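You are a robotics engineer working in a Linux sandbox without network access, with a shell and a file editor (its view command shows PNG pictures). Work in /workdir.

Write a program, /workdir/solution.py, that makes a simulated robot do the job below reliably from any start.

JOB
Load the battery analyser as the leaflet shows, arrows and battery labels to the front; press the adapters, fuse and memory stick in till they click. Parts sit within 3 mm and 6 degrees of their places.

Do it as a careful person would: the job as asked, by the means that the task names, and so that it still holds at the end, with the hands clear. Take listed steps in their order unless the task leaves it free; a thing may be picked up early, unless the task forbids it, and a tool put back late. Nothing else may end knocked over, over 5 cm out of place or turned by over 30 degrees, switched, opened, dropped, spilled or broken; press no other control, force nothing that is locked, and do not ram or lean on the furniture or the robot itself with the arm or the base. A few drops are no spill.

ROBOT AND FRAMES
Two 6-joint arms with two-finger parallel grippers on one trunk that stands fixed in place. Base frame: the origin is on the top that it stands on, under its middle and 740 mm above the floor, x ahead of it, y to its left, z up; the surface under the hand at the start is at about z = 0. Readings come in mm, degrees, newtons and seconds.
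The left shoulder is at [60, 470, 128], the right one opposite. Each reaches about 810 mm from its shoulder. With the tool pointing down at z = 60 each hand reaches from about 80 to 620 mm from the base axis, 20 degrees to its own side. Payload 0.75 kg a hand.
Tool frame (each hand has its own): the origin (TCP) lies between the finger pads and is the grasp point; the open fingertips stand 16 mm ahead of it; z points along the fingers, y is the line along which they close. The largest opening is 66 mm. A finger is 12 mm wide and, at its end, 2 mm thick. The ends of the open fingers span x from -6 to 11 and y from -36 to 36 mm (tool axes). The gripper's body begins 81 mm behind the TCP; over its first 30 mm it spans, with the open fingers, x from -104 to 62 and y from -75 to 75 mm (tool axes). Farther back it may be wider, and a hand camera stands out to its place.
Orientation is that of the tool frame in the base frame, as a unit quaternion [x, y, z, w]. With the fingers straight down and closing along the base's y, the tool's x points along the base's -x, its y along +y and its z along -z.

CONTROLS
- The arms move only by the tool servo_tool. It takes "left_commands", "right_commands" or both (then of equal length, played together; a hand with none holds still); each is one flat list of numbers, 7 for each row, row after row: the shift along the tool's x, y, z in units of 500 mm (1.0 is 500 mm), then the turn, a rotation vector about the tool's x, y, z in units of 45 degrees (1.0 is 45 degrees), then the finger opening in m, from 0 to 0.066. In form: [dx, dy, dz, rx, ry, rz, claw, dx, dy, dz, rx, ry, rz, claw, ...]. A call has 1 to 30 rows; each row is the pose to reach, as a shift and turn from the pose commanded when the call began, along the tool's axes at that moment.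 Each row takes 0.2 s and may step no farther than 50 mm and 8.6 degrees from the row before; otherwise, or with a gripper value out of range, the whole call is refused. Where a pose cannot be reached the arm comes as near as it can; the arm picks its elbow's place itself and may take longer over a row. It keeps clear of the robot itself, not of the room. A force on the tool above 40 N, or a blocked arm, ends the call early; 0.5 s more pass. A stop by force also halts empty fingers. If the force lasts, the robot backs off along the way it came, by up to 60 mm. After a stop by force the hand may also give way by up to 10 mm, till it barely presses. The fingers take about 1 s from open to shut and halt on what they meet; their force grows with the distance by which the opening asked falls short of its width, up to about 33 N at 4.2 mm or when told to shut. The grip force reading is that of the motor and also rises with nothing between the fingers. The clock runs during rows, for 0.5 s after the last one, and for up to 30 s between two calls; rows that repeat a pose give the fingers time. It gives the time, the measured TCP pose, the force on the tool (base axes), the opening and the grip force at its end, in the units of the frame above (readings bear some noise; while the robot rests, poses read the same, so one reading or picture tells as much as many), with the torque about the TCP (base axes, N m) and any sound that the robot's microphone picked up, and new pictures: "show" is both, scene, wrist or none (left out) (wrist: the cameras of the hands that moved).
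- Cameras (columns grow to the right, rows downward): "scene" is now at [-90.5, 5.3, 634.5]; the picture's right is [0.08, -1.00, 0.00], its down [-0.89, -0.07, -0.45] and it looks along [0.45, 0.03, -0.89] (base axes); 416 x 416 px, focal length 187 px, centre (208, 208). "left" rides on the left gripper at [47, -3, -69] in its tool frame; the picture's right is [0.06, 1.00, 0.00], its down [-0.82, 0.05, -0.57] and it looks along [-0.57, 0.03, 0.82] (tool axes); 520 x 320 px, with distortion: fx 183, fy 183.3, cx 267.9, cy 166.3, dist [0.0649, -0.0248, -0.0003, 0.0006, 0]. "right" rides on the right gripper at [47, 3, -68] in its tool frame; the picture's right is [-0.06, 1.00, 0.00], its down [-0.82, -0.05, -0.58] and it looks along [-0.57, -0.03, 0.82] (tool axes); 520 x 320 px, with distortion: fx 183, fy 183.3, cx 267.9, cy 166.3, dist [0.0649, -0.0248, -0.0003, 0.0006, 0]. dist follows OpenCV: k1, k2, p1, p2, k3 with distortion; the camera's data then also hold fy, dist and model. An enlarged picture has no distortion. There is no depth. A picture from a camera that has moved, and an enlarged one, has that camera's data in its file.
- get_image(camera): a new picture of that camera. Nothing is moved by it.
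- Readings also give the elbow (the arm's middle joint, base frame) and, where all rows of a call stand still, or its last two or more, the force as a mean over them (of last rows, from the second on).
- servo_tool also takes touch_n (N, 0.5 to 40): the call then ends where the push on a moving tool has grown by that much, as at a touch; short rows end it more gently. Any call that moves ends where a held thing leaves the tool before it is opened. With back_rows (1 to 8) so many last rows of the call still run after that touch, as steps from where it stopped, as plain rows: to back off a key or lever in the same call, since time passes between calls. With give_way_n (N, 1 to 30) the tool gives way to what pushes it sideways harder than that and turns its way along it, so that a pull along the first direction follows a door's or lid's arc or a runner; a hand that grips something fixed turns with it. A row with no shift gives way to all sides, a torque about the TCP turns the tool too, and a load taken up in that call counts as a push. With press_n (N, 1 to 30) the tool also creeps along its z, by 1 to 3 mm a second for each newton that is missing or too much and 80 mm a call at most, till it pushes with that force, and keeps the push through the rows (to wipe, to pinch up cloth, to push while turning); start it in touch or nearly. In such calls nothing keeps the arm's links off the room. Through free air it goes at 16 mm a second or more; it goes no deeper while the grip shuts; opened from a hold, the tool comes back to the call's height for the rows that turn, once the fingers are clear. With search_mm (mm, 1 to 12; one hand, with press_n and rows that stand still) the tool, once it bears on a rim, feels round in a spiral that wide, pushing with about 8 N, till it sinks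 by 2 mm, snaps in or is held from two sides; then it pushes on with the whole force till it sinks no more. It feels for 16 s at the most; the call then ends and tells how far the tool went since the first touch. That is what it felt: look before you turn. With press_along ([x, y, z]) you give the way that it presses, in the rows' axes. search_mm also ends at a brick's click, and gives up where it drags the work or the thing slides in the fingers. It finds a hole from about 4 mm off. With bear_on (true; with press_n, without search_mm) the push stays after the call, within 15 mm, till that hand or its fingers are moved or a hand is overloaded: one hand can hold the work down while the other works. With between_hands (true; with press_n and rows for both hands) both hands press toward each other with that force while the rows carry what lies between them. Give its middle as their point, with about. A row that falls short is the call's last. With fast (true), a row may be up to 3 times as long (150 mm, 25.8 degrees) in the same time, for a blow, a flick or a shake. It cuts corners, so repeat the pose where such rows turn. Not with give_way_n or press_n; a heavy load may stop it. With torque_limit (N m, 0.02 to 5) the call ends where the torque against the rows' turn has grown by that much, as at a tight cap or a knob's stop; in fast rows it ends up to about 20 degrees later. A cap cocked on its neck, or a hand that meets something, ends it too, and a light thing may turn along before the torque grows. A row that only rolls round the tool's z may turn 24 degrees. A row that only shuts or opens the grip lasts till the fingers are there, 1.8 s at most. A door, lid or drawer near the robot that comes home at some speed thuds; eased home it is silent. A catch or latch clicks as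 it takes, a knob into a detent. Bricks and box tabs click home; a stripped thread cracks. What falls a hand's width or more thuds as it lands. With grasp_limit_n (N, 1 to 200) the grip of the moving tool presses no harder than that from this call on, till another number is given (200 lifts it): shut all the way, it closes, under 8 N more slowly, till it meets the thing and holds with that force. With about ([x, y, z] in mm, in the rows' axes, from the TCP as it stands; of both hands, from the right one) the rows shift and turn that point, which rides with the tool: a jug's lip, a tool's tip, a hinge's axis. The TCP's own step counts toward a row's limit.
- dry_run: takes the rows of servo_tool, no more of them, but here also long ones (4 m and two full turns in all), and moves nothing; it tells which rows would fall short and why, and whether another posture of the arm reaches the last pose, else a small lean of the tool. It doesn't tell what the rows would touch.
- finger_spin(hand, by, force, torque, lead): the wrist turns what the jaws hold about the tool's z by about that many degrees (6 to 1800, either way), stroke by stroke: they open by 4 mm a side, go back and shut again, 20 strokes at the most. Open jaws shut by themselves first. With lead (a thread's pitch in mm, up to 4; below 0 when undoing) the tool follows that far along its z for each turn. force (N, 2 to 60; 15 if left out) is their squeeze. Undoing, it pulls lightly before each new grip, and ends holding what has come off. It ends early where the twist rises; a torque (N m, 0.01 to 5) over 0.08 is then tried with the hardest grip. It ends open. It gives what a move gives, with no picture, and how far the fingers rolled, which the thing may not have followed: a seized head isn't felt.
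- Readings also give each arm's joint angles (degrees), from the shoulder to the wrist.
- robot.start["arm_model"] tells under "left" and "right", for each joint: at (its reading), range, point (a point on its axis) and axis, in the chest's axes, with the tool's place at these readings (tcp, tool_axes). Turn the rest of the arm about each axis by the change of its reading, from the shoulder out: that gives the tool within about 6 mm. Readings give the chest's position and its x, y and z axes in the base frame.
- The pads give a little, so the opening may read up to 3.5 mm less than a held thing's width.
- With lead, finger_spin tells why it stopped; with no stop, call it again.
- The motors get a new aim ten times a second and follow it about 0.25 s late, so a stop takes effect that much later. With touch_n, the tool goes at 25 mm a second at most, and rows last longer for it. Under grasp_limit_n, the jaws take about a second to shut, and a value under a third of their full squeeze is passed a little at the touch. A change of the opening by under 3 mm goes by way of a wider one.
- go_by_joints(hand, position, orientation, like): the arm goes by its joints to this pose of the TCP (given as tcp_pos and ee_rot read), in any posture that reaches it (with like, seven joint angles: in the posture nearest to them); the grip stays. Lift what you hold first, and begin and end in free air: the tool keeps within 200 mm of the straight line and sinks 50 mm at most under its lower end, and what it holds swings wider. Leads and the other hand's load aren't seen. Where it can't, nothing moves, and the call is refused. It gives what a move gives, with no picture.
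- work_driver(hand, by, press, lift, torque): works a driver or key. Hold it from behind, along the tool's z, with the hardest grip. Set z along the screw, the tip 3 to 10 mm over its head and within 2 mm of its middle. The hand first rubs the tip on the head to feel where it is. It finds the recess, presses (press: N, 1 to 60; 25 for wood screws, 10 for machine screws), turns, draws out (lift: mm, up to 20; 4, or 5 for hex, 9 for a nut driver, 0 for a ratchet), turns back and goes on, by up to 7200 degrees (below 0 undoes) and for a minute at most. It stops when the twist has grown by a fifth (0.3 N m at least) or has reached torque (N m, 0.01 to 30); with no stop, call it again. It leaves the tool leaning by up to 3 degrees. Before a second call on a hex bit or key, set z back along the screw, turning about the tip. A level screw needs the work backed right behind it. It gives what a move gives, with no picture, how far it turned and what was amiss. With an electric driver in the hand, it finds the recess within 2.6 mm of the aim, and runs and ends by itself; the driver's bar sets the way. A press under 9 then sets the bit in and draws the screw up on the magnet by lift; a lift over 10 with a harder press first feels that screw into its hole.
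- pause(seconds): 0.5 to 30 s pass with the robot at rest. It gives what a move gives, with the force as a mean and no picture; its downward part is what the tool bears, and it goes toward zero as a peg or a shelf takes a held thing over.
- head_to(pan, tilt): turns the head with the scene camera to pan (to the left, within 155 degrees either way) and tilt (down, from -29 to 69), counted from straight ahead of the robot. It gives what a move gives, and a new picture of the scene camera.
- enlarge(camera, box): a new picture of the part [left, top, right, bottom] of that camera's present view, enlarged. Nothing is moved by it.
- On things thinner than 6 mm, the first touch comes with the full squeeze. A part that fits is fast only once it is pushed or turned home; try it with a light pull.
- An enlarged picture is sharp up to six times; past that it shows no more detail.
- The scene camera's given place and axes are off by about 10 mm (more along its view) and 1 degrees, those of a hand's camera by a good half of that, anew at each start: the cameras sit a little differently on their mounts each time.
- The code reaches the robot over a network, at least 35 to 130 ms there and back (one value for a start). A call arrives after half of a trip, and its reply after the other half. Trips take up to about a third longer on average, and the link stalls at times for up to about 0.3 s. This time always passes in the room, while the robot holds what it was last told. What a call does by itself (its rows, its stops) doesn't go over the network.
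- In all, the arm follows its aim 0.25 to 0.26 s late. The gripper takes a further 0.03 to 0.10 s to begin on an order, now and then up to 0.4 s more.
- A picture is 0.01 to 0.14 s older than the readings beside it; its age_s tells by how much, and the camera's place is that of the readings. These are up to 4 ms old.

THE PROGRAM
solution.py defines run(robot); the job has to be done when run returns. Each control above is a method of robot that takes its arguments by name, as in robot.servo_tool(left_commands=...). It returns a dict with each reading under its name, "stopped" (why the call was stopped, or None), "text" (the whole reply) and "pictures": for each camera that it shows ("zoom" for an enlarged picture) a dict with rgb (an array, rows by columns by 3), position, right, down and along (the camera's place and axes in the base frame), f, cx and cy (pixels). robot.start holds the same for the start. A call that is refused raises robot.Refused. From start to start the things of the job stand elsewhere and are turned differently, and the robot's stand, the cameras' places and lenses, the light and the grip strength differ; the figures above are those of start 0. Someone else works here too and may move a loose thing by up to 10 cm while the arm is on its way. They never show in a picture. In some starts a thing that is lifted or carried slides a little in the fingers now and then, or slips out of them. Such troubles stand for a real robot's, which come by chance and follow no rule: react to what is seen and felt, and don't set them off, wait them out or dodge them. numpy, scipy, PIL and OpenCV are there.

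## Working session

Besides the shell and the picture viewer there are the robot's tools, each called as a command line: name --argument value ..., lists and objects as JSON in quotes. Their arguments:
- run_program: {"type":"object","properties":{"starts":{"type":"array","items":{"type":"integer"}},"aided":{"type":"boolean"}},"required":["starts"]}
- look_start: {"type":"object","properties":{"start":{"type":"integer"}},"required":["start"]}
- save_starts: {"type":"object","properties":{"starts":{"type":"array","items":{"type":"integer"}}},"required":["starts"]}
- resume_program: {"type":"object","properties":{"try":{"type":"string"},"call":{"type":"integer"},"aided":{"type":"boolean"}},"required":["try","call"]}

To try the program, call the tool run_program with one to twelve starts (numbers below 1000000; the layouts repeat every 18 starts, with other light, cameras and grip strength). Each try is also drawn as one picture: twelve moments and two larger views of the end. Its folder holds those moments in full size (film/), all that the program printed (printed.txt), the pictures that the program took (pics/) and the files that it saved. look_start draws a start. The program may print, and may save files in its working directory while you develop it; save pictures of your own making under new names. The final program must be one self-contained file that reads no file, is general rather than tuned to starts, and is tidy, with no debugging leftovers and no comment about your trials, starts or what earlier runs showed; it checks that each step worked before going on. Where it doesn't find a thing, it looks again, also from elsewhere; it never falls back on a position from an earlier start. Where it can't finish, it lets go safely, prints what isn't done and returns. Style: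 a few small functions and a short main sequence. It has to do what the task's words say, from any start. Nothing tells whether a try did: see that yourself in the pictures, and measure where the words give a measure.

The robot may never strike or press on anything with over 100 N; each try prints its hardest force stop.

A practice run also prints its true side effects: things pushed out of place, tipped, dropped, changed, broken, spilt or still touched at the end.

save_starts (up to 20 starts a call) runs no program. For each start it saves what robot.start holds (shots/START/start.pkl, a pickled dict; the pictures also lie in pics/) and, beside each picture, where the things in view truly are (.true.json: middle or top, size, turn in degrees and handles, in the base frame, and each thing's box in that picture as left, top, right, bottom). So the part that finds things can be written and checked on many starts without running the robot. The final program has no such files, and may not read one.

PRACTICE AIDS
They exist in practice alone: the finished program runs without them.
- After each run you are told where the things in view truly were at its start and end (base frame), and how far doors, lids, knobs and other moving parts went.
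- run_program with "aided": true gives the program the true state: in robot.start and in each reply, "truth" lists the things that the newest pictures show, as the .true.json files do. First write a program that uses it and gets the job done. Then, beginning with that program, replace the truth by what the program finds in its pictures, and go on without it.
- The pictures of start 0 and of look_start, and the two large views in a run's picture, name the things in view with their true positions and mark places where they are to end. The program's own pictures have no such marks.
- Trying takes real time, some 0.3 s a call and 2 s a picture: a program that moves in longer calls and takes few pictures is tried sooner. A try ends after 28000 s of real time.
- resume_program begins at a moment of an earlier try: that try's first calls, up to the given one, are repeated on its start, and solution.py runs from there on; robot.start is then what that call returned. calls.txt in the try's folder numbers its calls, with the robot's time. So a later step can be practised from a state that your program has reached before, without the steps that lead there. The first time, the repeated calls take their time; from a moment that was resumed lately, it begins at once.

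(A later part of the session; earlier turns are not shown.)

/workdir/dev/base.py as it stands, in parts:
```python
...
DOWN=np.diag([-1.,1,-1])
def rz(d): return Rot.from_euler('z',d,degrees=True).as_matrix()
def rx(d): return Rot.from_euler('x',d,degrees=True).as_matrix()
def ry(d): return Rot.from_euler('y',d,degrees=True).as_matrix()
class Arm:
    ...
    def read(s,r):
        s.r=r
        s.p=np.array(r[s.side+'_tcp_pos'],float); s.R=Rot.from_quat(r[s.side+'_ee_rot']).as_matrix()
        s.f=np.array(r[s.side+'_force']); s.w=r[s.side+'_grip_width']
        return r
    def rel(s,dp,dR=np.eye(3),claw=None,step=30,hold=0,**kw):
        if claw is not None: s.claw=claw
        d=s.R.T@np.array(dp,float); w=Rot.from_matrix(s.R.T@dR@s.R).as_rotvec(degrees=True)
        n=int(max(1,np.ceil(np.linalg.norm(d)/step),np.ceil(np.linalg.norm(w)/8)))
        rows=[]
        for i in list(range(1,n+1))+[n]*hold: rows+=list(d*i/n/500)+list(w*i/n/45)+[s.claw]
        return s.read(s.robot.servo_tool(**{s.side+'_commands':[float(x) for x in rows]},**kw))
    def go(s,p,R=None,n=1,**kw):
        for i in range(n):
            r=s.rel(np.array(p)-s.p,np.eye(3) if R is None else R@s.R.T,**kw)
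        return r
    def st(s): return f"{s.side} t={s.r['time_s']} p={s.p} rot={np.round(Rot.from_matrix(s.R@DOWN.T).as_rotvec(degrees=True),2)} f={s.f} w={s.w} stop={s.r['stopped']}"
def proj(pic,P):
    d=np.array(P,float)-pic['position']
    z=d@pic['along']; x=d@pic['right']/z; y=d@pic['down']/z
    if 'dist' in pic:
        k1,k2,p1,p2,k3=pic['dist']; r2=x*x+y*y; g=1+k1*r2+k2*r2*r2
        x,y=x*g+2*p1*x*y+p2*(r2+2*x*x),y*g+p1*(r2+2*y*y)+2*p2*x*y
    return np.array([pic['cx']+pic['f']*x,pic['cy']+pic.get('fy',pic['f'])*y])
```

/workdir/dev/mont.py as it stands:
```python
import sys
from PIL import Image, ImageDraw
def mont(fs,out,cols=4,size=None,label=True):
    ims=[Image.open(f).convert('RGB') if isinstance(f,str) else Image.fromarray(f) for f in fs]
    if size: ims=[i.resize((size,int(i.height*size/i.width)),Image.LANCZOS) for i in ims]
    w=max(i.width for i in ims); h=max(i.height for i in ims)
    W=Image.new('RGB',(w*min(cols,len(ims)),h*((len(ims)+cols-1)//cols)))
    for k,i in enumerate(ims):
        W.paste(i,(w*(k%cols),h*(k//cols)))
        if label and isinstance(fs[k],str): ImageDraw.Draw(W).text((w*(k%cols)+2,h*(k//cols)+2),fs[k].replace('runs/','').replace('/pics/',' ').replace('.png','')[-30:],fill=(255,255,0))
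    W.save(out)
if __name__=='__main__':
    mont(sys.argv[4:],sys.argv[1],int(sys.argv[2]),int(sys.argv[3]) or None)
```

View /workdir/view/a.png

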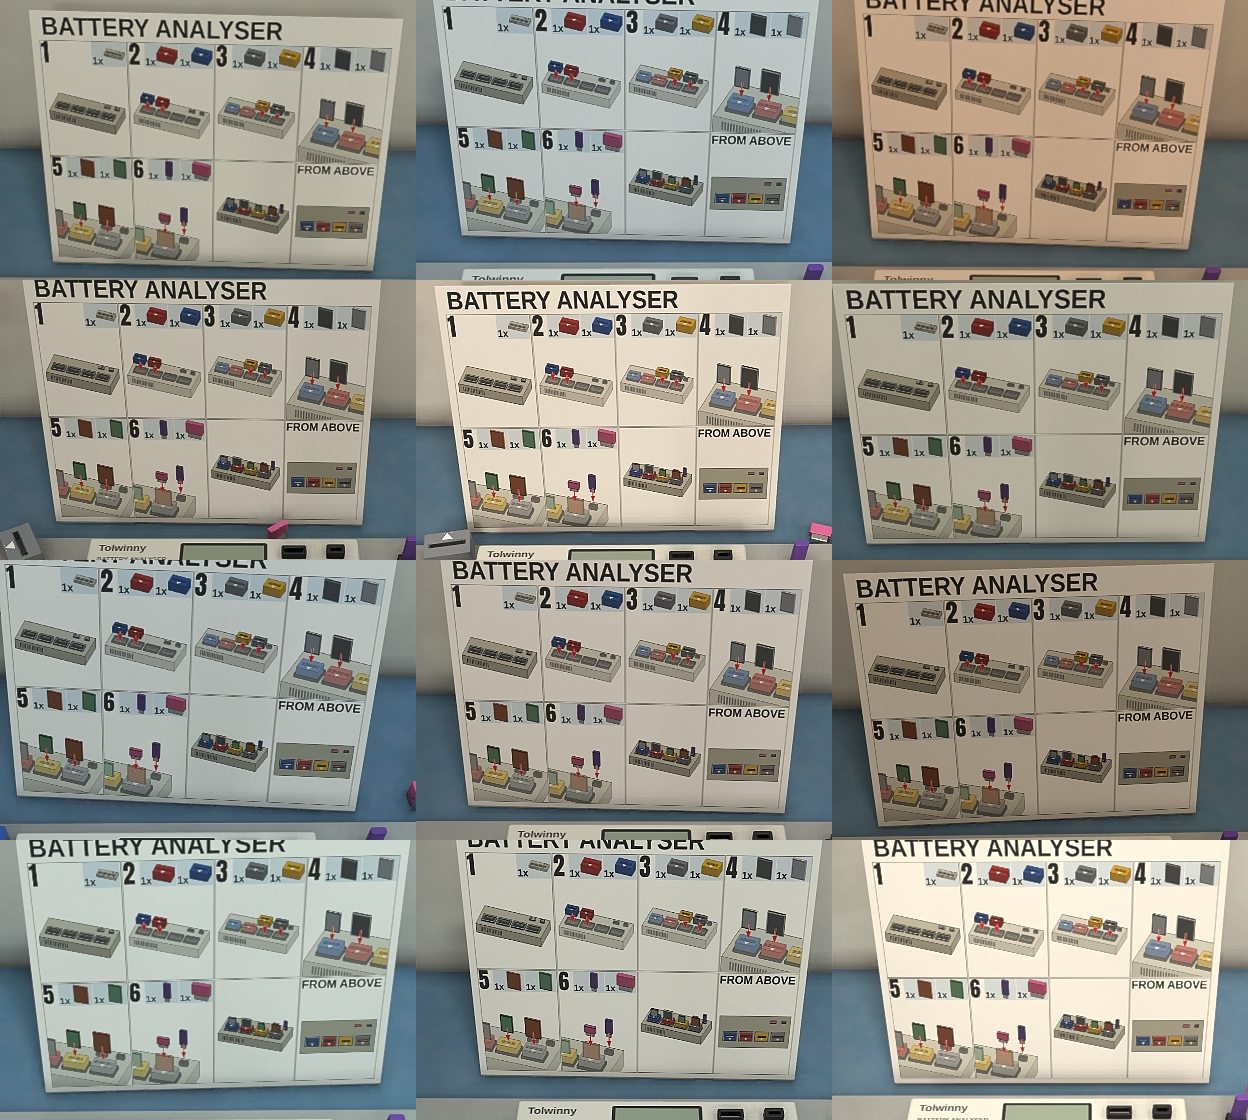

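View /workdir/view/b.png

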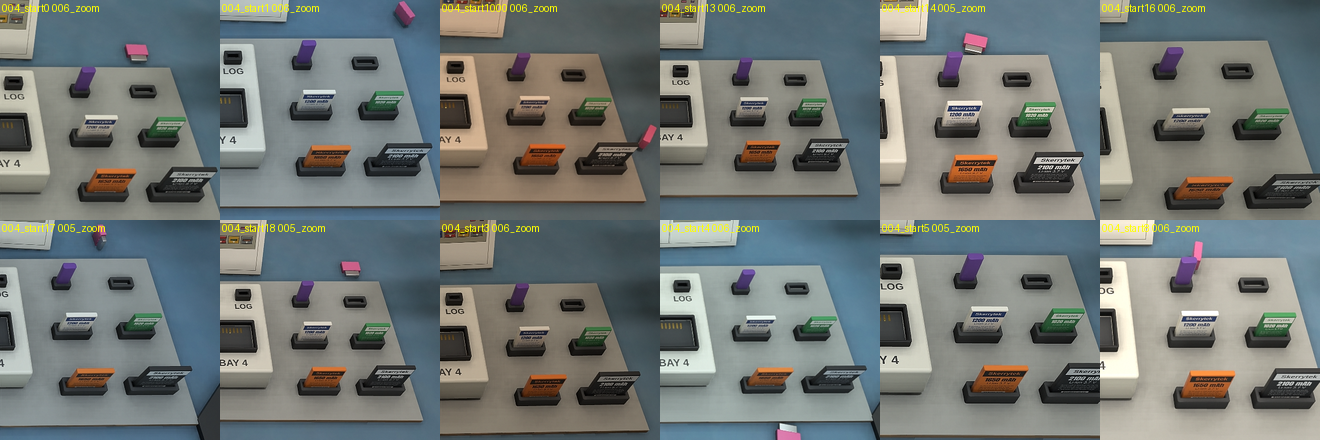

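View /workdir/view/c.png

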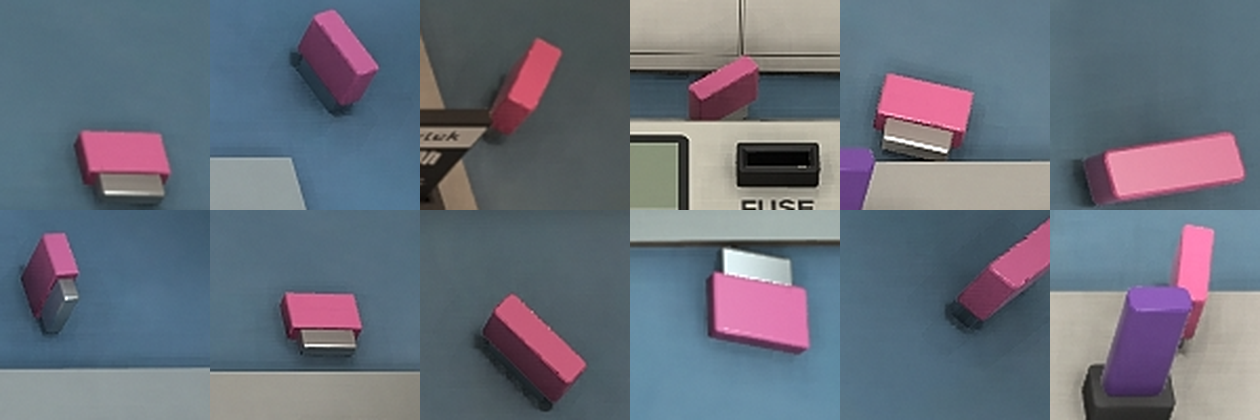

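```bash
cd /workdir; cat dev/base.py > solution.py; cat >> solution.py <<'E'
def run(robot):
    L=Arm(robot,'left'); R=Arm(robot,'right')
    L.go([330,420,280],DOWN); R.go([330,-420,280],DOWN)
    r=robot.head_to(pan=0,tilt=55)
    pic=r['pictures']['scene']
    for P in ([317,120,60],[317,0,60],[317,-120,60],[317,-270,20]):
        u,v=proj(pic,P); robot.enlarge(camera='scene',box=[int(u-35),int(v-35),int(u+35),int(v+35)])
    def shot(A):
        print(A.st())
        robot.get_image(camera=A.side)
        robot.enlarge(camera=A.side,box=[130,0,390,160])
    L.go([300,70,130],DOWN,2); shot(L)
    for b in ([150,20,280,100],[260,20,390,100],[150,90,280,170],[260,90,390,170]): robot.enlarge(camera='left',box=b)
    u,v=proj(pic,[300,70,190]); robot.enlarge(camera='scene',box=[int(u-50),int(v-50),int(u+50),int(v+50)])
    L.go([300,70,130],rz(-90)@DOWN,2); shot(L)
    robot.enlarge(camera='scene',box=[int(u-50),int(v-50),int(u+50),int(v+50)])
    L.go([330,420,280],DOWN)
    R.go([350,-100,130],DOWN,2); shot(R)
    for b in ([150,20,280,100],[260,20,390,100],[150,90,280,170],[260,90,390,170]): robot.enlarge(camera='right',box=b)
    R.go([350,-100,130],rz(90)@DOWN,2); shot(R)
    R.go([317,-270,130],rz(90)@DOWN,2); shot(R)
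    R.go([317,-270,130],DOWN,2); shot(R)
    for c in (0.04,0.02,0.0):
        R.rel([0,0,0],claw=c); shot(R)
    R.go([330,-420,280],DOWN)
    L.go([130,275,200],DOWN,2); 
    L.go([130,275,90],DOWN,2); shot(L)
    L.go([130,275,90],rz(60)@DOWN,2); shot(L)
    L.go([130,275,200],DOWN,2); 
E
```

```text
(no output)
```

run_program --starts '[3]'

```text
start 3: the program ran to its end; ended at 56 s after 64 calls; force stops 0; side effects: none; picture: runs/005_start3/film.png
truly, at the start (base frame, mm): white battery middle [317.0, -234.0, 36.0], turned -90.0 degrees; black battery middle [242.0, -319.0, 41.0], turned -90.0 degrees; green battery middle [317.0, -319.0, 35.0], turned -90.0 degrees; orange battery middle [242.0, -234.0, 39.0], turned -90.0 degrees; blue adapter middle [329.0, 328.0, 22.0], turned -109.0 degrees; red adapter middle [130.0, 275.0, 14.0], turned 153.0 degrees; yellow adapter middle [112.0, 159.0, 14.0], turned 98.0 degrees; grey adapter middle [428.0, 336.0, 22.0], turned 161.0 degrees; memory stick middle [392.0, -234.0, 34.0], turned -90.0 degrees; blade fuse middle [141.0, -181.0, 14.0], turned -141.0 degrees; battery analyser middle [317.0, 1.0, 40.0], turned -90.0 degrees; analyser board middle [317.0, 1.0, 12.0], turned -90.0 degrees; analyser leaflet middle [560.0, -2.0, 133.0], turned -88.0 degrees
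truly, at the end (base frame, mm): white battery middle [317.0, -234.0, 36.0], turned -90.0 degrees; black battery middle [242.0, -319.0, 41.0], turned -90.0 degrees; green battery middle [317.0, -319.0, 35.0], turned -90.0 degrees; orange battery middle [242.0, -234.0, 39.0], turned -90.0 degrees; blue adapter middle [329.0, 328.0, 22.0], turned -109.0 degrees; red adapter middle [130.0, 275.0, 14.0], turned 153.0 degrees; yellow adapter middle [112.0, 159.0, 14.0], turned 98.0 degrees; grey adapter middle [428.0, 336.0, 22.0], turned 161.0 degrees; memory stick middle [392.0, -234.0, 34.0], turned -90.0 degrees; blade fuse middle [141.0, -181.0, 14.0], turned -141.0 degrees; battery analyser middle [317.0, 1.0, 40.0], turned -90.0 degrees; analyser board middle [317.0, 1.0, 12.0], turned -90.0 degrees
left t=11.4 p=[299.5  68.3 130.4] rot=[ 0.   -0.11 -0.23] f=[-8.1 12.3 -2.6] w=66.1 stop=None
left t=16.4 p=[300.4  68.7 129.7] rot=[ -0.13   0.13 -90.65] f=[ 3.1 -6.2  2.2] w=66.1 stop=None
right t=24.0 p=[350.5 -97.4 129.1] rot=[-0.23 -0.11  0.  ] f=[ -8.5 -11.1  -3. ] w=66.0 stop=None
right t=28.9 p=[350.9 -99.4 126. ] rot=[ 0.13  0.51 89.92] f=[ 7.  10.  -1.1] w=66.0 stop=None
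right t=31.9 p=[ 317.1 -271.1  130.4] rot=[ 0.13  0.   90.32] f=[9.  7.5 0.9] w=66.0 stop=None
right t=36.2 p=[ 316.2 -270.3  130.2] rot=[ 0.11 -0.23 -0.46] f=[-0.7 -0.4 -3.1] w=66.0 stop=None
right t=37.7 p=[ 316.4 -270.5  130.4] rot=[ 0.   -0.34 -0.46] f=[-0.5 -1.5 -3.3] w=40.1 stop=None
right t=39.1 p=[ 316.4 -270.3  130.6] rot=[ 0.11 -0.34 -0.46] f=[ 0.7  0.6 -0.7] w=20.0 stop=None
right t=40.6 p=[ 316.5 -270.4  130.8] rot=[ 0.   -0.34 -0.46] f=[-1.2 -1.4 -3.6] w=0.0 stop=None
left t=48.8 p=[130.  274.5  88.6] rot=[0.11 0.34 0.34] f=[ 0.  -1.4  4.9] w=66.1 stop=None
left t=52.2 p=[129.3 276.7  87.7] rot=[ 0.48  0.   60.51] f=[ 2.5 -2.2 -3.7] w=66.1 stop=None
```

```bash
cd /workdir; ls runs/005_start3/pics/*.png | xargs -n1 basename | tr '\n' ' '; python3 dev/mont.py view/a.png 3 0 $(ls runs/005_start3/pics/*_{left,right}.png | grep -v 000_ | sort)
```

```text
000_left.png 000_right.png 000_scene.png 004_scene.png 005_zoom.png 006_zoom.png 007_zoom.png 008_zoom.png 011_left.png 012_zoom.png 014_zoom.png 015_zoom.png 016_zoom.png 017_zoom.png 018_zoom.png 021_left.png 022_zoom.png 023_zoom.png 029_right.png 030_zoom.png 031_zoom.png 032_zoom.png 033_zoom.png 034_zoom.png 038_right.png 039_zoom.png 042_right.png 043_zoom.png 047_right.png 048_zoom.png 050_right.png 051_zoom.png 053_right.png 054_zoom.png 057_right.png 058_zoom.png 065_left.png 066_zoom.png 070_left.png 071_zoom.png 
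```

View /workdir/view/a.png

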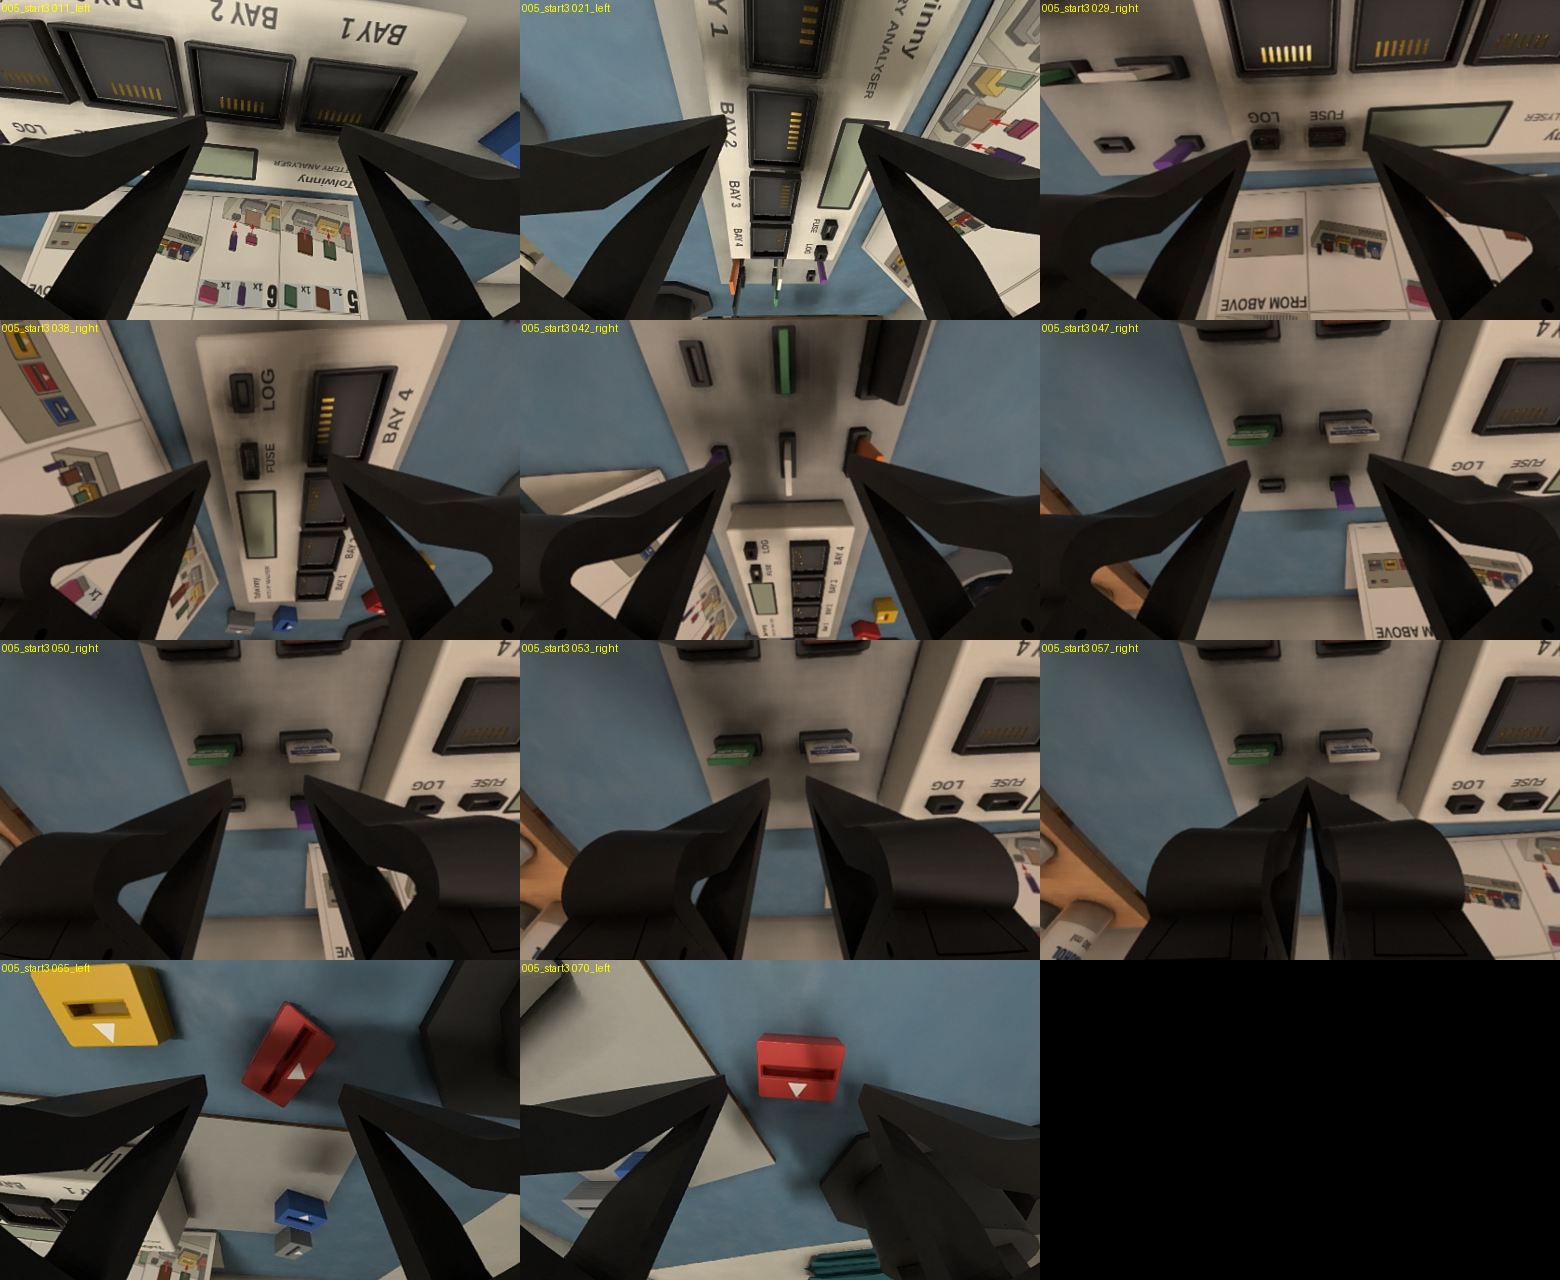

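```bash
cd /workdir; P=runs/005_start3/pics; python3 dev/mont.py view/a.png 3 0 $P/{005,006,007,008,018,023}_zoom.png; python3 dev/mont.py view/b.png 3 0 $P/{012,014,015,022,031,033,039,043,048,058,066,071}_zoom.png; cat $P/012_zoom.json $P/014_zoom.json $P/011_left.json; python3 -c "
from PIL import Image
for n in ('012','014'): print(Image.open('$P/'+n+'_zoom.png').size)"
```

```text
{"position": [251.8, 65.3, 198.8], "right": [-0.0583, 0.9983, -0.0021], "down": [0.8158, 0.0489, 0.5764], "along": [0.5755, 0.032, -0.8172], "f": 375.4, "cx": 275.5, "cy": 331.1, "age_s": 0.024}{"position": [251.8, 65.3, 198.8], "right": [-0.0583, 0.9983, -0.0021], "down": [0.8157, 0.0489, 0.5764], "along": [0.5755, 0.0319, -0.8172], "f": 749.7, "cx": 470.7, "cy": 582.7, "age_s": 0.037}{"position": [251.8, 65.3, 198.8], "right": [-0.0583, 0.9983, -0.0021], "down": [0.8158, 0.0488, 0.5764], "along": [0.5755, 0.032, -0.8172], "f": 183.0, "cx": 267.9, "cy": 166.3, "fy": 183.3, "dist": [0.0649, -0.0248, -0.0003, 0.0006, 0], "model": "radial", "age_s": 0.051}(520, 321)
(520, 321)
```

View /workdir/view/a.png

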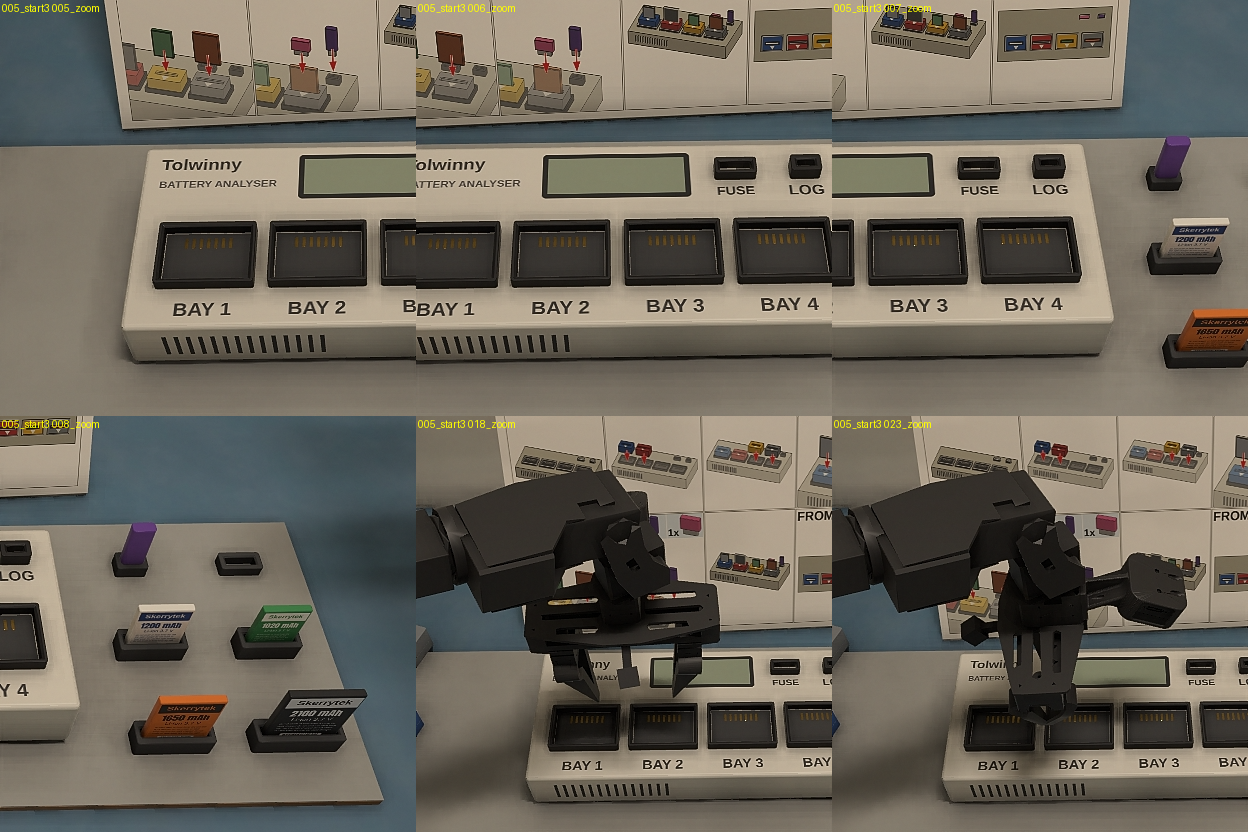

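View /workdir/view/b.png

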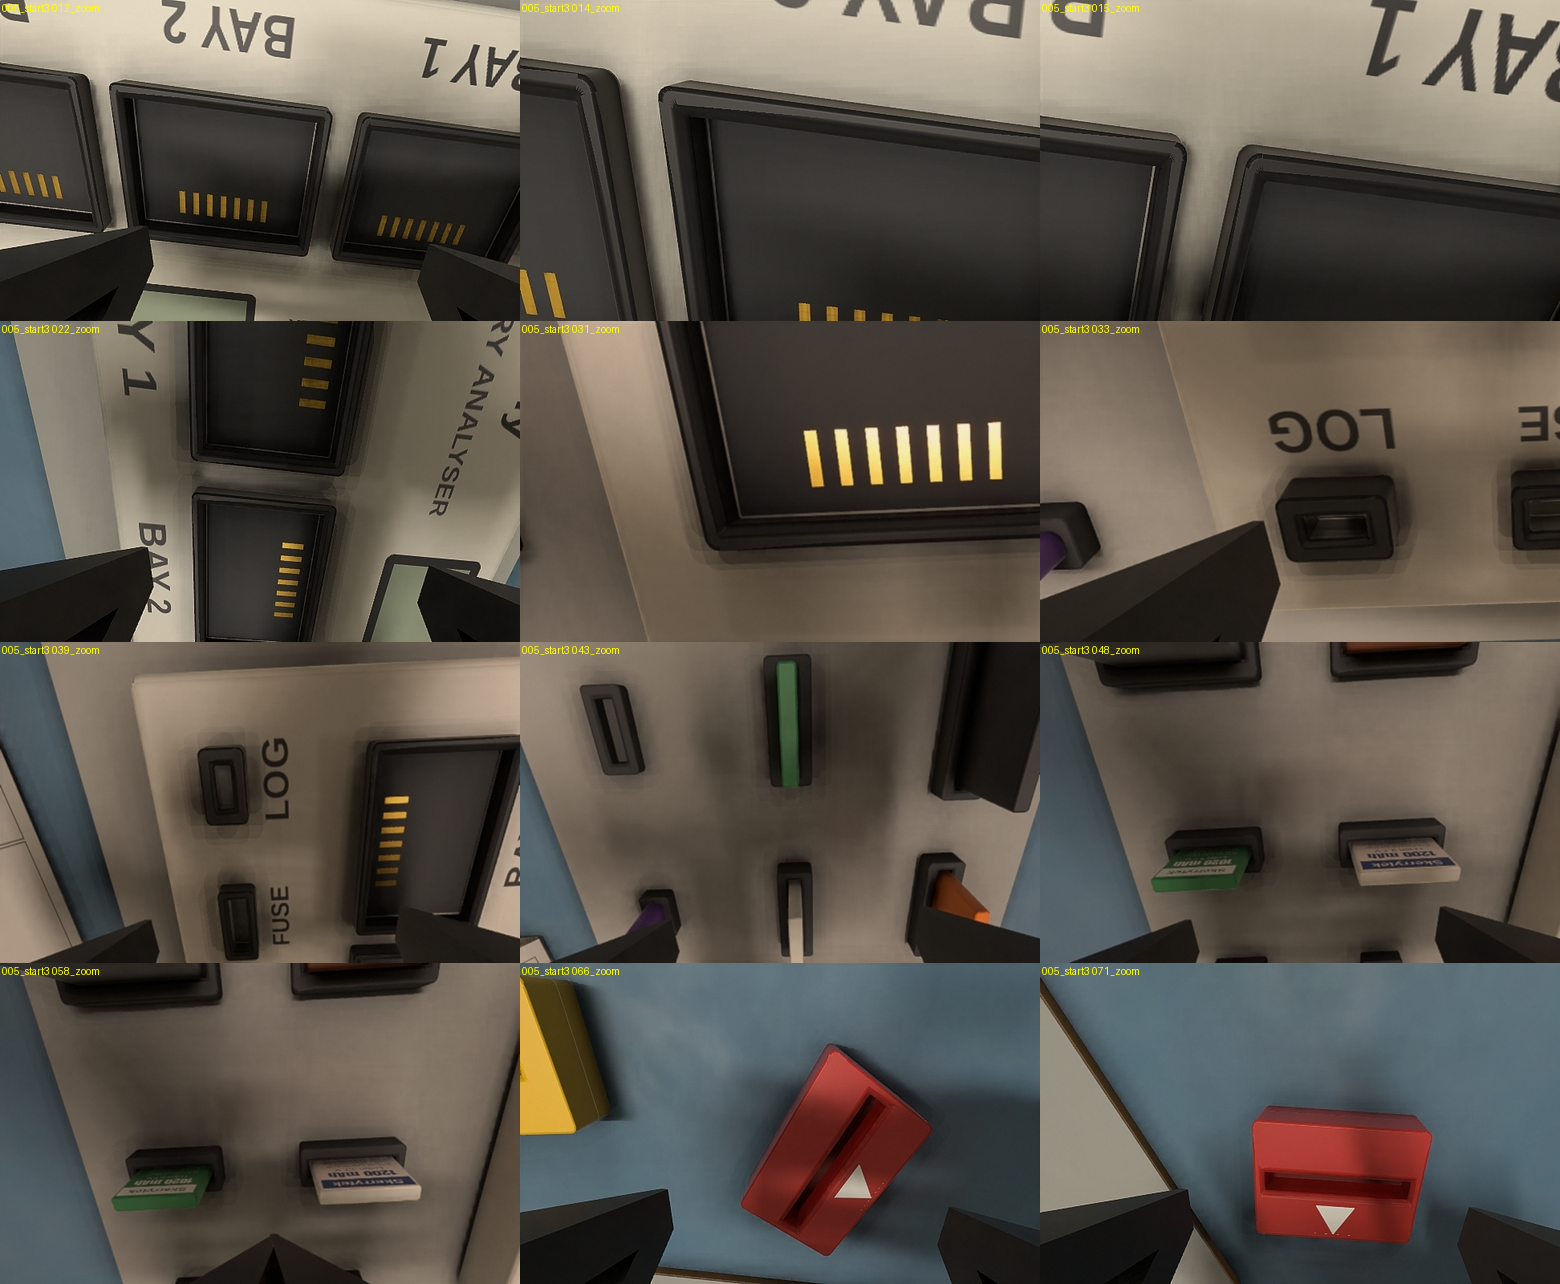

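```bash
cd /workdir; cat >> dev/base.py <<'E'
C_TOOL=np.array([[0,0,1],[0,1,0],[-1,0,0.]])
UP,FORE,HAND=np.hypot(59.6,300),300.,199.7
BEND=np.degrees(np.arctan2(59.6,300))
def shoulder(side): return np.array([60,470 if side=='left' else -470,128.])
def fk(side,q):
    A=rz(q[0]); B=A@ry(q[1]); C=B@ry(q[2]-90); R=C@rx(q[3])@ry(q[4])@rx(q[5])@C_TOOL
    return shoulder(side)+B@[59.6,0,300]+C@[FORE,0,0]+R@[0,0,HAND],R
def ik(side,p,R):
    w=np.array(p)-R[:,2]*HAND-shoulder(side); d=np.linalg.norm(w)
    if d>UP+FORE-1: return None
    q1=np.degrees(np.arctan2(w[1],w[0])); lean=np.degrees(np.arctan2(np.hypot(w[0],w[1]),w[2]))
    a=np.degrees(np.arccos((UP**2+d*d-FORE**2)/(2*UP*d))); e=180-np.degrees(np.arccos((UP**2+FORE**2-d*d)/(2*UP*FORE)))
    q2=lean-a-BEND; q3=e+BEND
    M=(rz(q1)@ry(q2+q3-90)).T@R@C_TOOL.T
    return np.array([q1,q2,q3,*Rot.from_matrix(M).as_euler('XYX',degrees=True)])
def joints(side,r):
    q=np.delete(np.array(r[side+'_joint angles'],float),2)
    return q*([-1,1,1,-1,1,-1] if side=='left' else 1)
def jgo(A,p,R,**kw):
    q0=ik(A.side,A.p,A.R); q1=ik(A.side,p,R)
    n=int(max(2,np.abs(q1-q0).max()/5,np.linalg.norm(np.array(p)-A.p)/25))
    P=[fk(A.side,q0+(q1-q0)*i/n) for i in range(1,n+1)]
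    for k in range(0,n,25):
        p0,R0=(A.p,A.R) if k==0 else P[k-1]; rows=[]
        for pp,RR in P[k:k+25]: rows+=list(R0.T@(pp-p0)/500)+list(Rot.from_matrix(R0.T@RR).as_rotvec(degrees=True)/45)+[A.claw]
        A.read(A.robot.servo_tool(**{A.side+'_commands':[float(x) for x in rows]},**kw))
E
cat > /tmp/t.py <<'E'
exec(open('dev/base.py').read())
np.set_printoptions(precision=1,suppress=True)
for s in range(4):
    d=pickle.load(open(f'shots/{s}/start.pkl','rb'))
    for side in('left','right'):
        q=joints(side,d); p,R=fk(side,q); Rr=Rot.from_quat(d[side+'_ee_rot']).as_matrix()
        print(p-d[side+'_tcp_pos'],Rot.from_matrix(R@Rr.T).as_rotvec(degrees=True),ik(side,d[side+'_tcp_pos'],Rr)-q)
for t in (0,20,30,40,45,50):
    for yaw in (90,-90):
        print(t,yaw,ik('right',[352,150,145],rx(t)@rz(yaw)@DOWN),ik('right',[367,-190,65],rx(t)@rz(yaw)@DOWN),ik('right',[217,-240,65],rx(t)@rz(yaw)@DOWN))
E
python3 /tmp/t.py
cat dev/base.py > solution.py; cat >> solution.py <<'E'
def run(robot):
    L=Arm(robot,'left'); R=Arm(robot,'right'); D=[]
    L.go([330,420,280],DOWN); R.go([330,-420,280],DOWN)
    r=robot.head_to(pan=0,tilt=55)
    pic=r['pictures']['scene']; D.append(dict(side='scene',pics=[pic]))
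    for P in ([317,300,8],[317,120,60],[317,0,60],[317,-120,60],[317,-270,20]):
        u,v=proj(pic,P); D[0]['pics'].append(robot.enlarge(camera='scene',box=[int(u-35),int(v-35),int(u+35),int(v+35)])['pictures']['zoom'])
    def shot(A,zoom=True):
        r=A.r; pics=[robot.get_image(camera=A.side)['pictures'][A.side]]
        if zoom: pics.append(robot.enlarge(camera=A.side,box=[130,0,390,160])['pictures']['zoom'])
        D.append(dict(side=A.side,pics=pics,r={k:v for k,v in r.items() if k!='pictures'})); print(A.st())
    for A,sg in ((R,1),(L,-1)):
        for p,yaw,tx,ty in [([310,-120,140],90,0,0),([310,-60,140],90,20,0),([310,20,150],90,35,0),([310,90,150],90,45,0),([360,-100,120],90,20,0),([360,-100,130],0,0,0),([330,-100,150],0,0,-25),
                            ([310,-40,160],0,0,-25),([310,-60,170],45,10,-10),([310,-120,160],-45,0,0),([300,-100,150],-80,0,0),([300,-200,150],90,0,0),([317,-280,130],90,0,0),([250,-280,130],90,25,0),([350,-280,130],0,0,0),([320,-270,150],0,0,-25),([300,-200,220],90,0,0),([200,-100,200],45,0,0)]:
            p=np.array(p)*[1,sg,1]; RR=rx(tx*sg)@ry(ty)@rz(yaw*sg)@DOWN
            if ik(A.side,p,RR) is None: print('skip',p); continue
            jgo(A,p,RR); A.go(p,RR); shot(A)
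        p=np.array([310,-100*sg,140]); RR=rx(15*sg)@rz(90*sg)@DOWN
        jgo(A,p,RR); A.go(p,RR); shot(A,False)
        for ax in range(3):
            for d in (1,1,1,1,1,5,-1,-1,-1,-1,-1,-5):
                A.rel(np.eye(3)[ax]*d); shot(A,False)
        jgo(A,[330,-420*sg,280],DOWN)
    pickle.dump(D,open('data.pkl','wb'))
E
```

```text
[ 0.  -0.   0.1] [-0.   0.1  0. ] [-0.1 -0.1  0.1  0.1 -0.1  0. ]
[ 0.2 -0.1 -0.1] [-0.1  0.1  0.1] [ 0.  -0.1  0.1  0.1 -0.1  0.1]
[-0.1  0.   0. ] [0.  0.1 0. ] [ 0.  -0.   0.1  0.  -0.1  0. ]
[-0.5  0.   0.2] [0.1 0.1 0.1] [-0.   0.1 -0.  -0.1 -0.   0.1]
[-0.2 -0.3 -0.1] [ 0.1  0.1 -0.1] [ 0.1 -0.1  0.1  0.  -0.1 -0. ]
[ 0.2  0.1 -0.2] [ 0.   0.1 -0. ] [ 0.  -0.1  0.1 -0.  -0.1 -0. ]
[-0.2 -0.2 -0.6] [0.  0.2 0. ] [-0.  -0.1  0.1  0.2 -0.1  0. ]
[-0.3  0.3 -0.4] [0.  0.1 0.2] [-0.  -0.  -0.  -0.1 -0.   0.2]
0 90 None [ 42.4  17.3  98.8   0.   63.9 -47.6] [ 55.7  -5.7 129.6   0.   56.  -34.3]
0 -90 None [ 42.4  17.3  98.8   0.   63.9 132.4] [ 55.7  -5.7 129.6   0.   56.  145.7]
20 90 None [ 34.6  11.4 110.3  22.   48.8 -68.6] [ 45.8 -13.9 140.9  21.6  40.3 -59.2]
20 -90 None [ 34.6  11.4 110.3  22.   48.8 111.4] [ 45.8 -13.9 140.9  21.6  40.3 120.8]
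30 90 None [ 30.4  10.3 115.4  37.8  44.8 -84.7] [ 39.7 -15.8 146.3  40.5  36.4 -80.8]
30 -90 None [ 30.4  10.3 115.4  37.8  44.8  95.3] [ 39.7 -15.8 146.3  40.5  36.4  99.2]
40 90 [ 59.3  52.2  31.4  21.7  62.4 -34.9] [  26.3   10.6  119.7   55.2   44.6 -102.9] [  32.9  -15.4  151.2   62.3   37.6 -106.3]
40 -90 [ 59.3  52.2  31.4  21.7  62.4 145.1] [ 26.3  10.6 119.7  55.2  44.6  77.1] [ 32.9 -15.4 151.2  62.3  37.6  73.7]
45 90 [ 58.6  47.3  43.   27.6  52.6 -41. ] [  24.3   11.3  121.6   63.6   46.  -111.9] [  29.5  -14.1  153.4   72.2   40.3 -118.5]
45 -90 [ 58.6  47.3  43.   27.6  52.6 139. ] [ 24.3  11.3 121.6  63.6  46.   68.1] [ 29.5 -14.1 153.4  72.2  40.3  61.5]
50 90 [ 58.   44.3  51.1  35.   45.1 -48.2] [  22.5   12.4  123.3   71.3   48.3 -120.3] [  26.1  -12.1  155.4   80.6   44.2 -129.6]
50 -90 [ 58.   44.3  51.1  35.   45.1 131.8] [ 22.5  12.4 123.3  71.3  48.3  59.7] [ 26.1 -12.1 155.4  80.6  44.2  50.4]
```

run_program --starts '[5,10]'

```text
start 5: the program ran to its end; ended at 210 s after 306 calls; force stops 0; side effects: none; picture: runs/006_start5/film.png
truly, at the start (base frame, mm): white battery middle [317.0, -234.0, 36.0], turned -90.0 degrees; black battery middle [242.0, -319.0, 41.0], turned -90.0 degrees; green battery middle [317.0, -319.0, 35.0], turned -90.0 degrees; orange battery middle [242.0, -234.0, 39.0], turned -90.0 degrees; blue adapter middle [377.0, 391.0, 19.0], turned 132.0 degrees; red adapter middle [208.0, 130.0, 22.0], turned -93.0 degrees; yellow adapter middle [262.0, 325.0, 22.0], turned -139.0 degrees; grey adapter middle [289.0, 412.0, 14.0], turned 45.0 degrees; memory stick middle [392.0, -234.0, 34.0], turned -90.0 degrees; blade fuse middle [282.0, -445.0, 14.0], turned 124.0 degrees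; battery analyser middle [317.0, 1.0, 40.0], turned -90.0 degrees; analyser board middle [317.0, 1.0, 12.0], turned -90.0 degrees; analyser leaflet middle [573.0, 25.0, 133.0], turned -91.0 degrees
truly, at the end (base frame, mm): white battery middle [317.0, -234.0, 36.0], turned -90.0 degrees; black battery middle [242.0, -319.0, 41.0], turned -90.0 degrees; green battery middle [317.0, -319.0, 35.0], turned -90.0 degrees; orange battery middle [242.0, -234.0, 39.0], turned -90.0 degrees; blue adapter middle [377.0, 391.0, 19.0], turned 132.0 degrees; red adapter middle [208.0, 130.0, 22.0], turned -93.0 degrees; yellow adapter middle [262.0, 325.0, 22.0], turned -139.0 degrees; grey adapter middle [289.0, 412.0, 14.0], turned 45.0 degrees; memory stick middle [392.0, -234.0, 34.0], turned -90.0 degrees; blade fuse middle [282.0, -445.0, 14.0], turned 124.0 degrees
4.6 -5.3  2.9] w=65.9 stop=None
left t=186.9 p=[311.5 100.  131. ] rot=[-11.86 -10.71 -89.24] f=[ 7.1 -8.6  2. ] w=65.9 stop=None
left t=187.7 p=[310.7 101.2 129.8] rot=[-11.86 -10.58 -89.25] f=[  8.8 -10.8   1.2] w=65.9 stop=None
left t=188.5 p=[310.2 101.8 129.2] rot=[-11.85 -10.45 -89.09] f=[  8.6 -10.8   1.8] w=65.9 stop=None
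left t=189.3 p=[310.2 102.3 128. ] rot=[-11.73 -10.32 -89.1 ] f=[  8.9 -12.2   1. ] w=65.9 stop=None
left t=190.1 p=[309.9 102.7 127.5] rot=[-11.73 -10.32 -89.1 ] f=[  8.9 -12.4   1.1] w=65.9 stop=None
left t=191.0 p=[310.7 104.  128. ] rot=[-11.85 -10.45 -89.09] f=[  9.1 -12.4   0.5] w=65.9 stop=None
left t=191.8 p=[310.  109.  127.7] rot=[-11.73 -10.32 -89.1 ] f=[  9.  -12.    0.9] w=65.9 stop=None
left t=192.6 p=[309.6 109.5 127.8] rot=[-11.73 -10.45 -89.09] f=[ 3.4 -4.5 -1.4] w=65.9 stop=None
left t=193.4 p=[309.6 109.5 127.9] rot=[-11.73 -10.45 -89.09] f=[ 0.  -1.1 -4.2] w=65.9 stop=None
left t=194.3 p=[309.7 109.4 128.1] rot=[-11.73 -10.45 -89.09] f=[ 0.5 -1.  -5.3] w=65.9 stop=None
left t=195.1 p=[309.5 109.5 128.6] rot=[-11.86 -10.46 -89.25] f=[-2.5  3.4 -5. ] w=65.9 stop=None
left t=195.9 p=[309.8 109.  129.4] rot=[-11.85 -10.58 -89.08] f=[-2.6  4.3 -5. ] w=65.9 stop=None
left t=196.7 p=[310.1 103.9 134.5] rot=[-11.98 -11.47 -89.12] f=[-7.   9.8 -3.9] w=65.9 stop=None
left t=197.5 p=[309.9 103.5 134.6] rot=[-11.98 -11.47 -89.12] f=[-5.1  8.4 -2.5] w=65.9 stop=None
left t=198.3 p=[309.4 103.4 135.1] rot=[-11.98 -11.21 -89.05] f=[-7.1  8.7 -3.4] w=65.9 stop=None
left t=199.1 p=[309.8 103.  136.9] rot=[-11.99 -11.09 -89.14] f=[-6.8  8.8 -4.3] w=65.9 stop=None
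left t=199.9 p=[309.9 102.8 137.7] rot=[-11.99 -11.09 -89.14] f=[-6.4  9.2 -4. ] w=65.9 stop=None
left t=200.7 p=[309.9 102.6 138.7] rot=[-11.99 -11.09 -89.14] f=[-6.7  7.7 -3.4] w=65.9 stop=None
left t=201.6 p=[309.6 102.7 141.1] rot=[-11.99 -10.84 -89.15] f=[-4.9  6.  -4.8] w=65.9 stop=None
left t=202.3 p=[309.7 102.7 141.3] rot=[-11.99 -10.84 -89.15] f=[-2.9  3.7 -2.1] w=65.9 stop=None
left t=203.1 p=[309.4 101.9 141.5] rot=[-11.98 -11.08 -89.05] f=[-1.9  2.3  0.2] w=65.9 stop=None
left t=204.0 p=[309.8 101.5 141.6] rot=[-11.98 -11.21 -89.05] f=[-0.6  2.3  1.4] w=65.9 stop=None
left t=204.8 p=[310.2 101.2 141.6] rot=[-11.97 -11.34 -89.04] f=[-0.3  0.3  2.4] w=65.9 stop=None
left t=205.6 p=[310.5 100.8 141.6] rot=[-11.98 -11.47 -88.96] f=[ 1.  -0.4  2.6] w=65.9 stop=None
left t=206.5 p=[311.6 100.1 139.7] rot=[-11.98 -11.98 -88.93] f=[ 1.  -1.1  6.2] w=65.9 stop=None

start 10: the program ran to its end; ended at 208 s after 306 calls; force stops 0; side effects: none; picture: runs/006_start10/film.png
truly, at the start (base frame, mm): white battery middle [317.0, -234.0, 36.0], turned -90.0 degrees; black battery middle [242.0, -319.0, 41.0], turned -90.0 degrees; green battery middle [317.0, -319.0, 35.0], turned -90.0 degrees; orange battery middle [242.0, -234.0, 39.0], turned -90.0 degrees; blue adapter middle [355.0, 245.0, 22.0], turned 165.0 degrees; red adapter middle [432.0, 324.0, 22.0], turned -29.0 degrees; yellow adapter middle [345.0, 369.0, 22.0], turned -121.0 degrees; grey adapter middle [167.0, 241.0, 18.0], turned 151.0 degrees; memory stick middle [392.0, -234.0, 34.0], turned -90.0 degrees; blade fuse middle [284.0, -392.0, 14.0], turned 144.0 degrees; battery analyser middle [317.0, 1.0, 40.0], turned -90.0 degrees; analyser board middle [317.0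, 1.0, 12.0], turned -90.0 degrees; analyser leaflet middle [576.0, -23.0, 133.0], turned -92.0 degrees
truly, at the end (base frame, mm): white battery middle [317.0, -234.0, 36.0], turned -90.0 degrees; black battery middle [242.0, -319.0, 41.0], turned -90.0 degrees; green battery middle [317.0, -319.0, 35.0], turned -90.0 degrees; orange battery middle [242.0, -234.0, 39.0], turned -90.0 degrees; blue adapter middle [355.0, 245.0, 22.0], turned 165.0 degrees; red adapter middle [432.0, 324.0, 22.0], turned -29.0 degrees; yellow adapter middle [345.0, 369.0, 22.0], turned -121.0 degrees; grey adapter middle [167.0, 241.0, 18.0], turned 151.0 degrees; memory stick middle [392.0, -234.0, 34.0], turned -90.0 degrees; blade fuse middle [284.0, -392.0, 14.0], turned 144.0 degrees
] f=[ 5.  -3.7  1.9] w=65.9 stop=None
left t=185.6 p=[310.9 100.4 131.2] rot=[-11.73 -10.71 -89.49] f=[ 8.2 -9.6  1.5] w=65.9 stop=None
left t=186.4 p=[310.4 100.8 130.5] rot=[-11.73 -10.58 -89.5 ] f=[  8.7 -10.3   0.5] w=65.9 stop=None
left t=187.2 p=[309.8 102.  129.8] rot=[-11.74 -10.46 -89.42] f=[ 7.2 -9.8 -0.3] w=65.9 stop=None
left t=188.0 p=[309.6 102.2 129.9] rot=[-11.74 -10.46 -89.58] f=[  8.3 -11.3  -0.1] w=65.9 stop=None
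left t=188.8 p=[309.4 103.3 129.9] rot=[-11.74 -10.46 -89.58] f=[  8.5 -10.9   0.8] w=65.9 stop=None
left t=189.6 p=[309.4 103.6 129.9] rot=[-11.74 -10.46 -89.58] f=[  7.9 -10.8   0.8] w=65.9 stop=None
left t=190.4 p=[310.  109.9 130.1] rot=[-11.73 -10.33 -89.51] f=[  8.  -10.6   0.5] w=65.9 stop=None
left t=191.2 p=[309.9 110.  130.1] rot=[-11.73 -10.33 -89.51] f=[ 5.4 -7.7 -0.1] w=65.9 stop=None
left t=192.1 p=[309.9 110.  130.2] rot=[-11.73 -10.33 -89.51] f=[ 3.1 -4.3 -1.5] w=65.9 stop=None
left t=192.9 p=[309.6 109.6 130.3] rot=[-11.73 -10.33 -89.51] f=[ 3.5 -3.7 -1. ] w=65.9 stop=None
left t=193.7 p=[309.6 109.3 130.4] rot=[-11.74 -10.33 -89.42] f=[-0.4  2.3 -2.9] w=65.9 stop=None
left t=194.4 p=[308.9 108.3 131.1] rot=[-11.73 -10.59 -89.41] f=[-4.1  4.5 -4.1] w=65.9 stop=None
left t=195.3 p=[308.7 102.7 136. ] rot=[-11.86 -11.22 -89.54] f=[-6.5  8.2 -2.9] w=65.9 stop=None
left t=196.2 p=[308.9 101.9 137.1] rot=[-11.99 -11.36 -89.45] f=[-6.9  8.3 -3.2] w=65.9 stop=None
left t=197.0 p=[308.8 101.9 137.6] rot=[-11.99 -11.36 -89.45] f=[-6.5  7.5 -3.2] w=65.9 stop=None
left t=197.8 p=[308.7 102.1 137.7] rot=[-11.86 -11.22 -89.54] f=[-6.7  8.3 -3.6] w=65.9 stop=None
left t=198.6 p=[308.5 102.1 138.2] rot=[-11.99 -11.22 -89.54] f=[-6.8  7.6 -3.7] w=65.9 stop=None
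left t=199.4 p=[308.3 102.3 138.8] rot=[-11.99 -11.1  -89.54] f=[-5.1  6.8 -4.6] w=65.9 stop=None
left t=200.2 p=[308.6 102.1 142.2] rot=[-12.   -10.85 -89.47] f=[-4.9  5.8 -4.5] w=65.9 stop=None
left t=201.0 p=[308.7 102.  142.4] rot=[-12.   -10.85 -89.47] f=[-3.9  6.6 -3.3] w=65.9 stop=None
left t=201.9 p=[308.8 101.9 142.6] rot=[-12.   -10.85 -89.47] f=[-1.8  2.  -1.2] w=65.9 stop=None
left t=202.7 p=[309.3 101.6 142.7] rot=[-12.   -10.98 -89.47] f=[-0.7  1.5  1. ] w=65.9 stop=None
left t=203.5 p=[309.7 101.2 142.8] rot=[-12.   -11.23 -89.45] f=[1.7 0.4 2.2] w=65.9 stop=None
left t=204.3 p=[309.9 100.9 142.8] rot=[-11.99 -11.36 -89.45] f=[ 2.7 -2.2  4.3] w=65.9 stop=None
left t=205.1 p=[310.3 100.4 140.6] rot=[-11.86 -11.86 -89.27] f=[ 1.4 -1.6  5.1] w=65.9 stop=None
```

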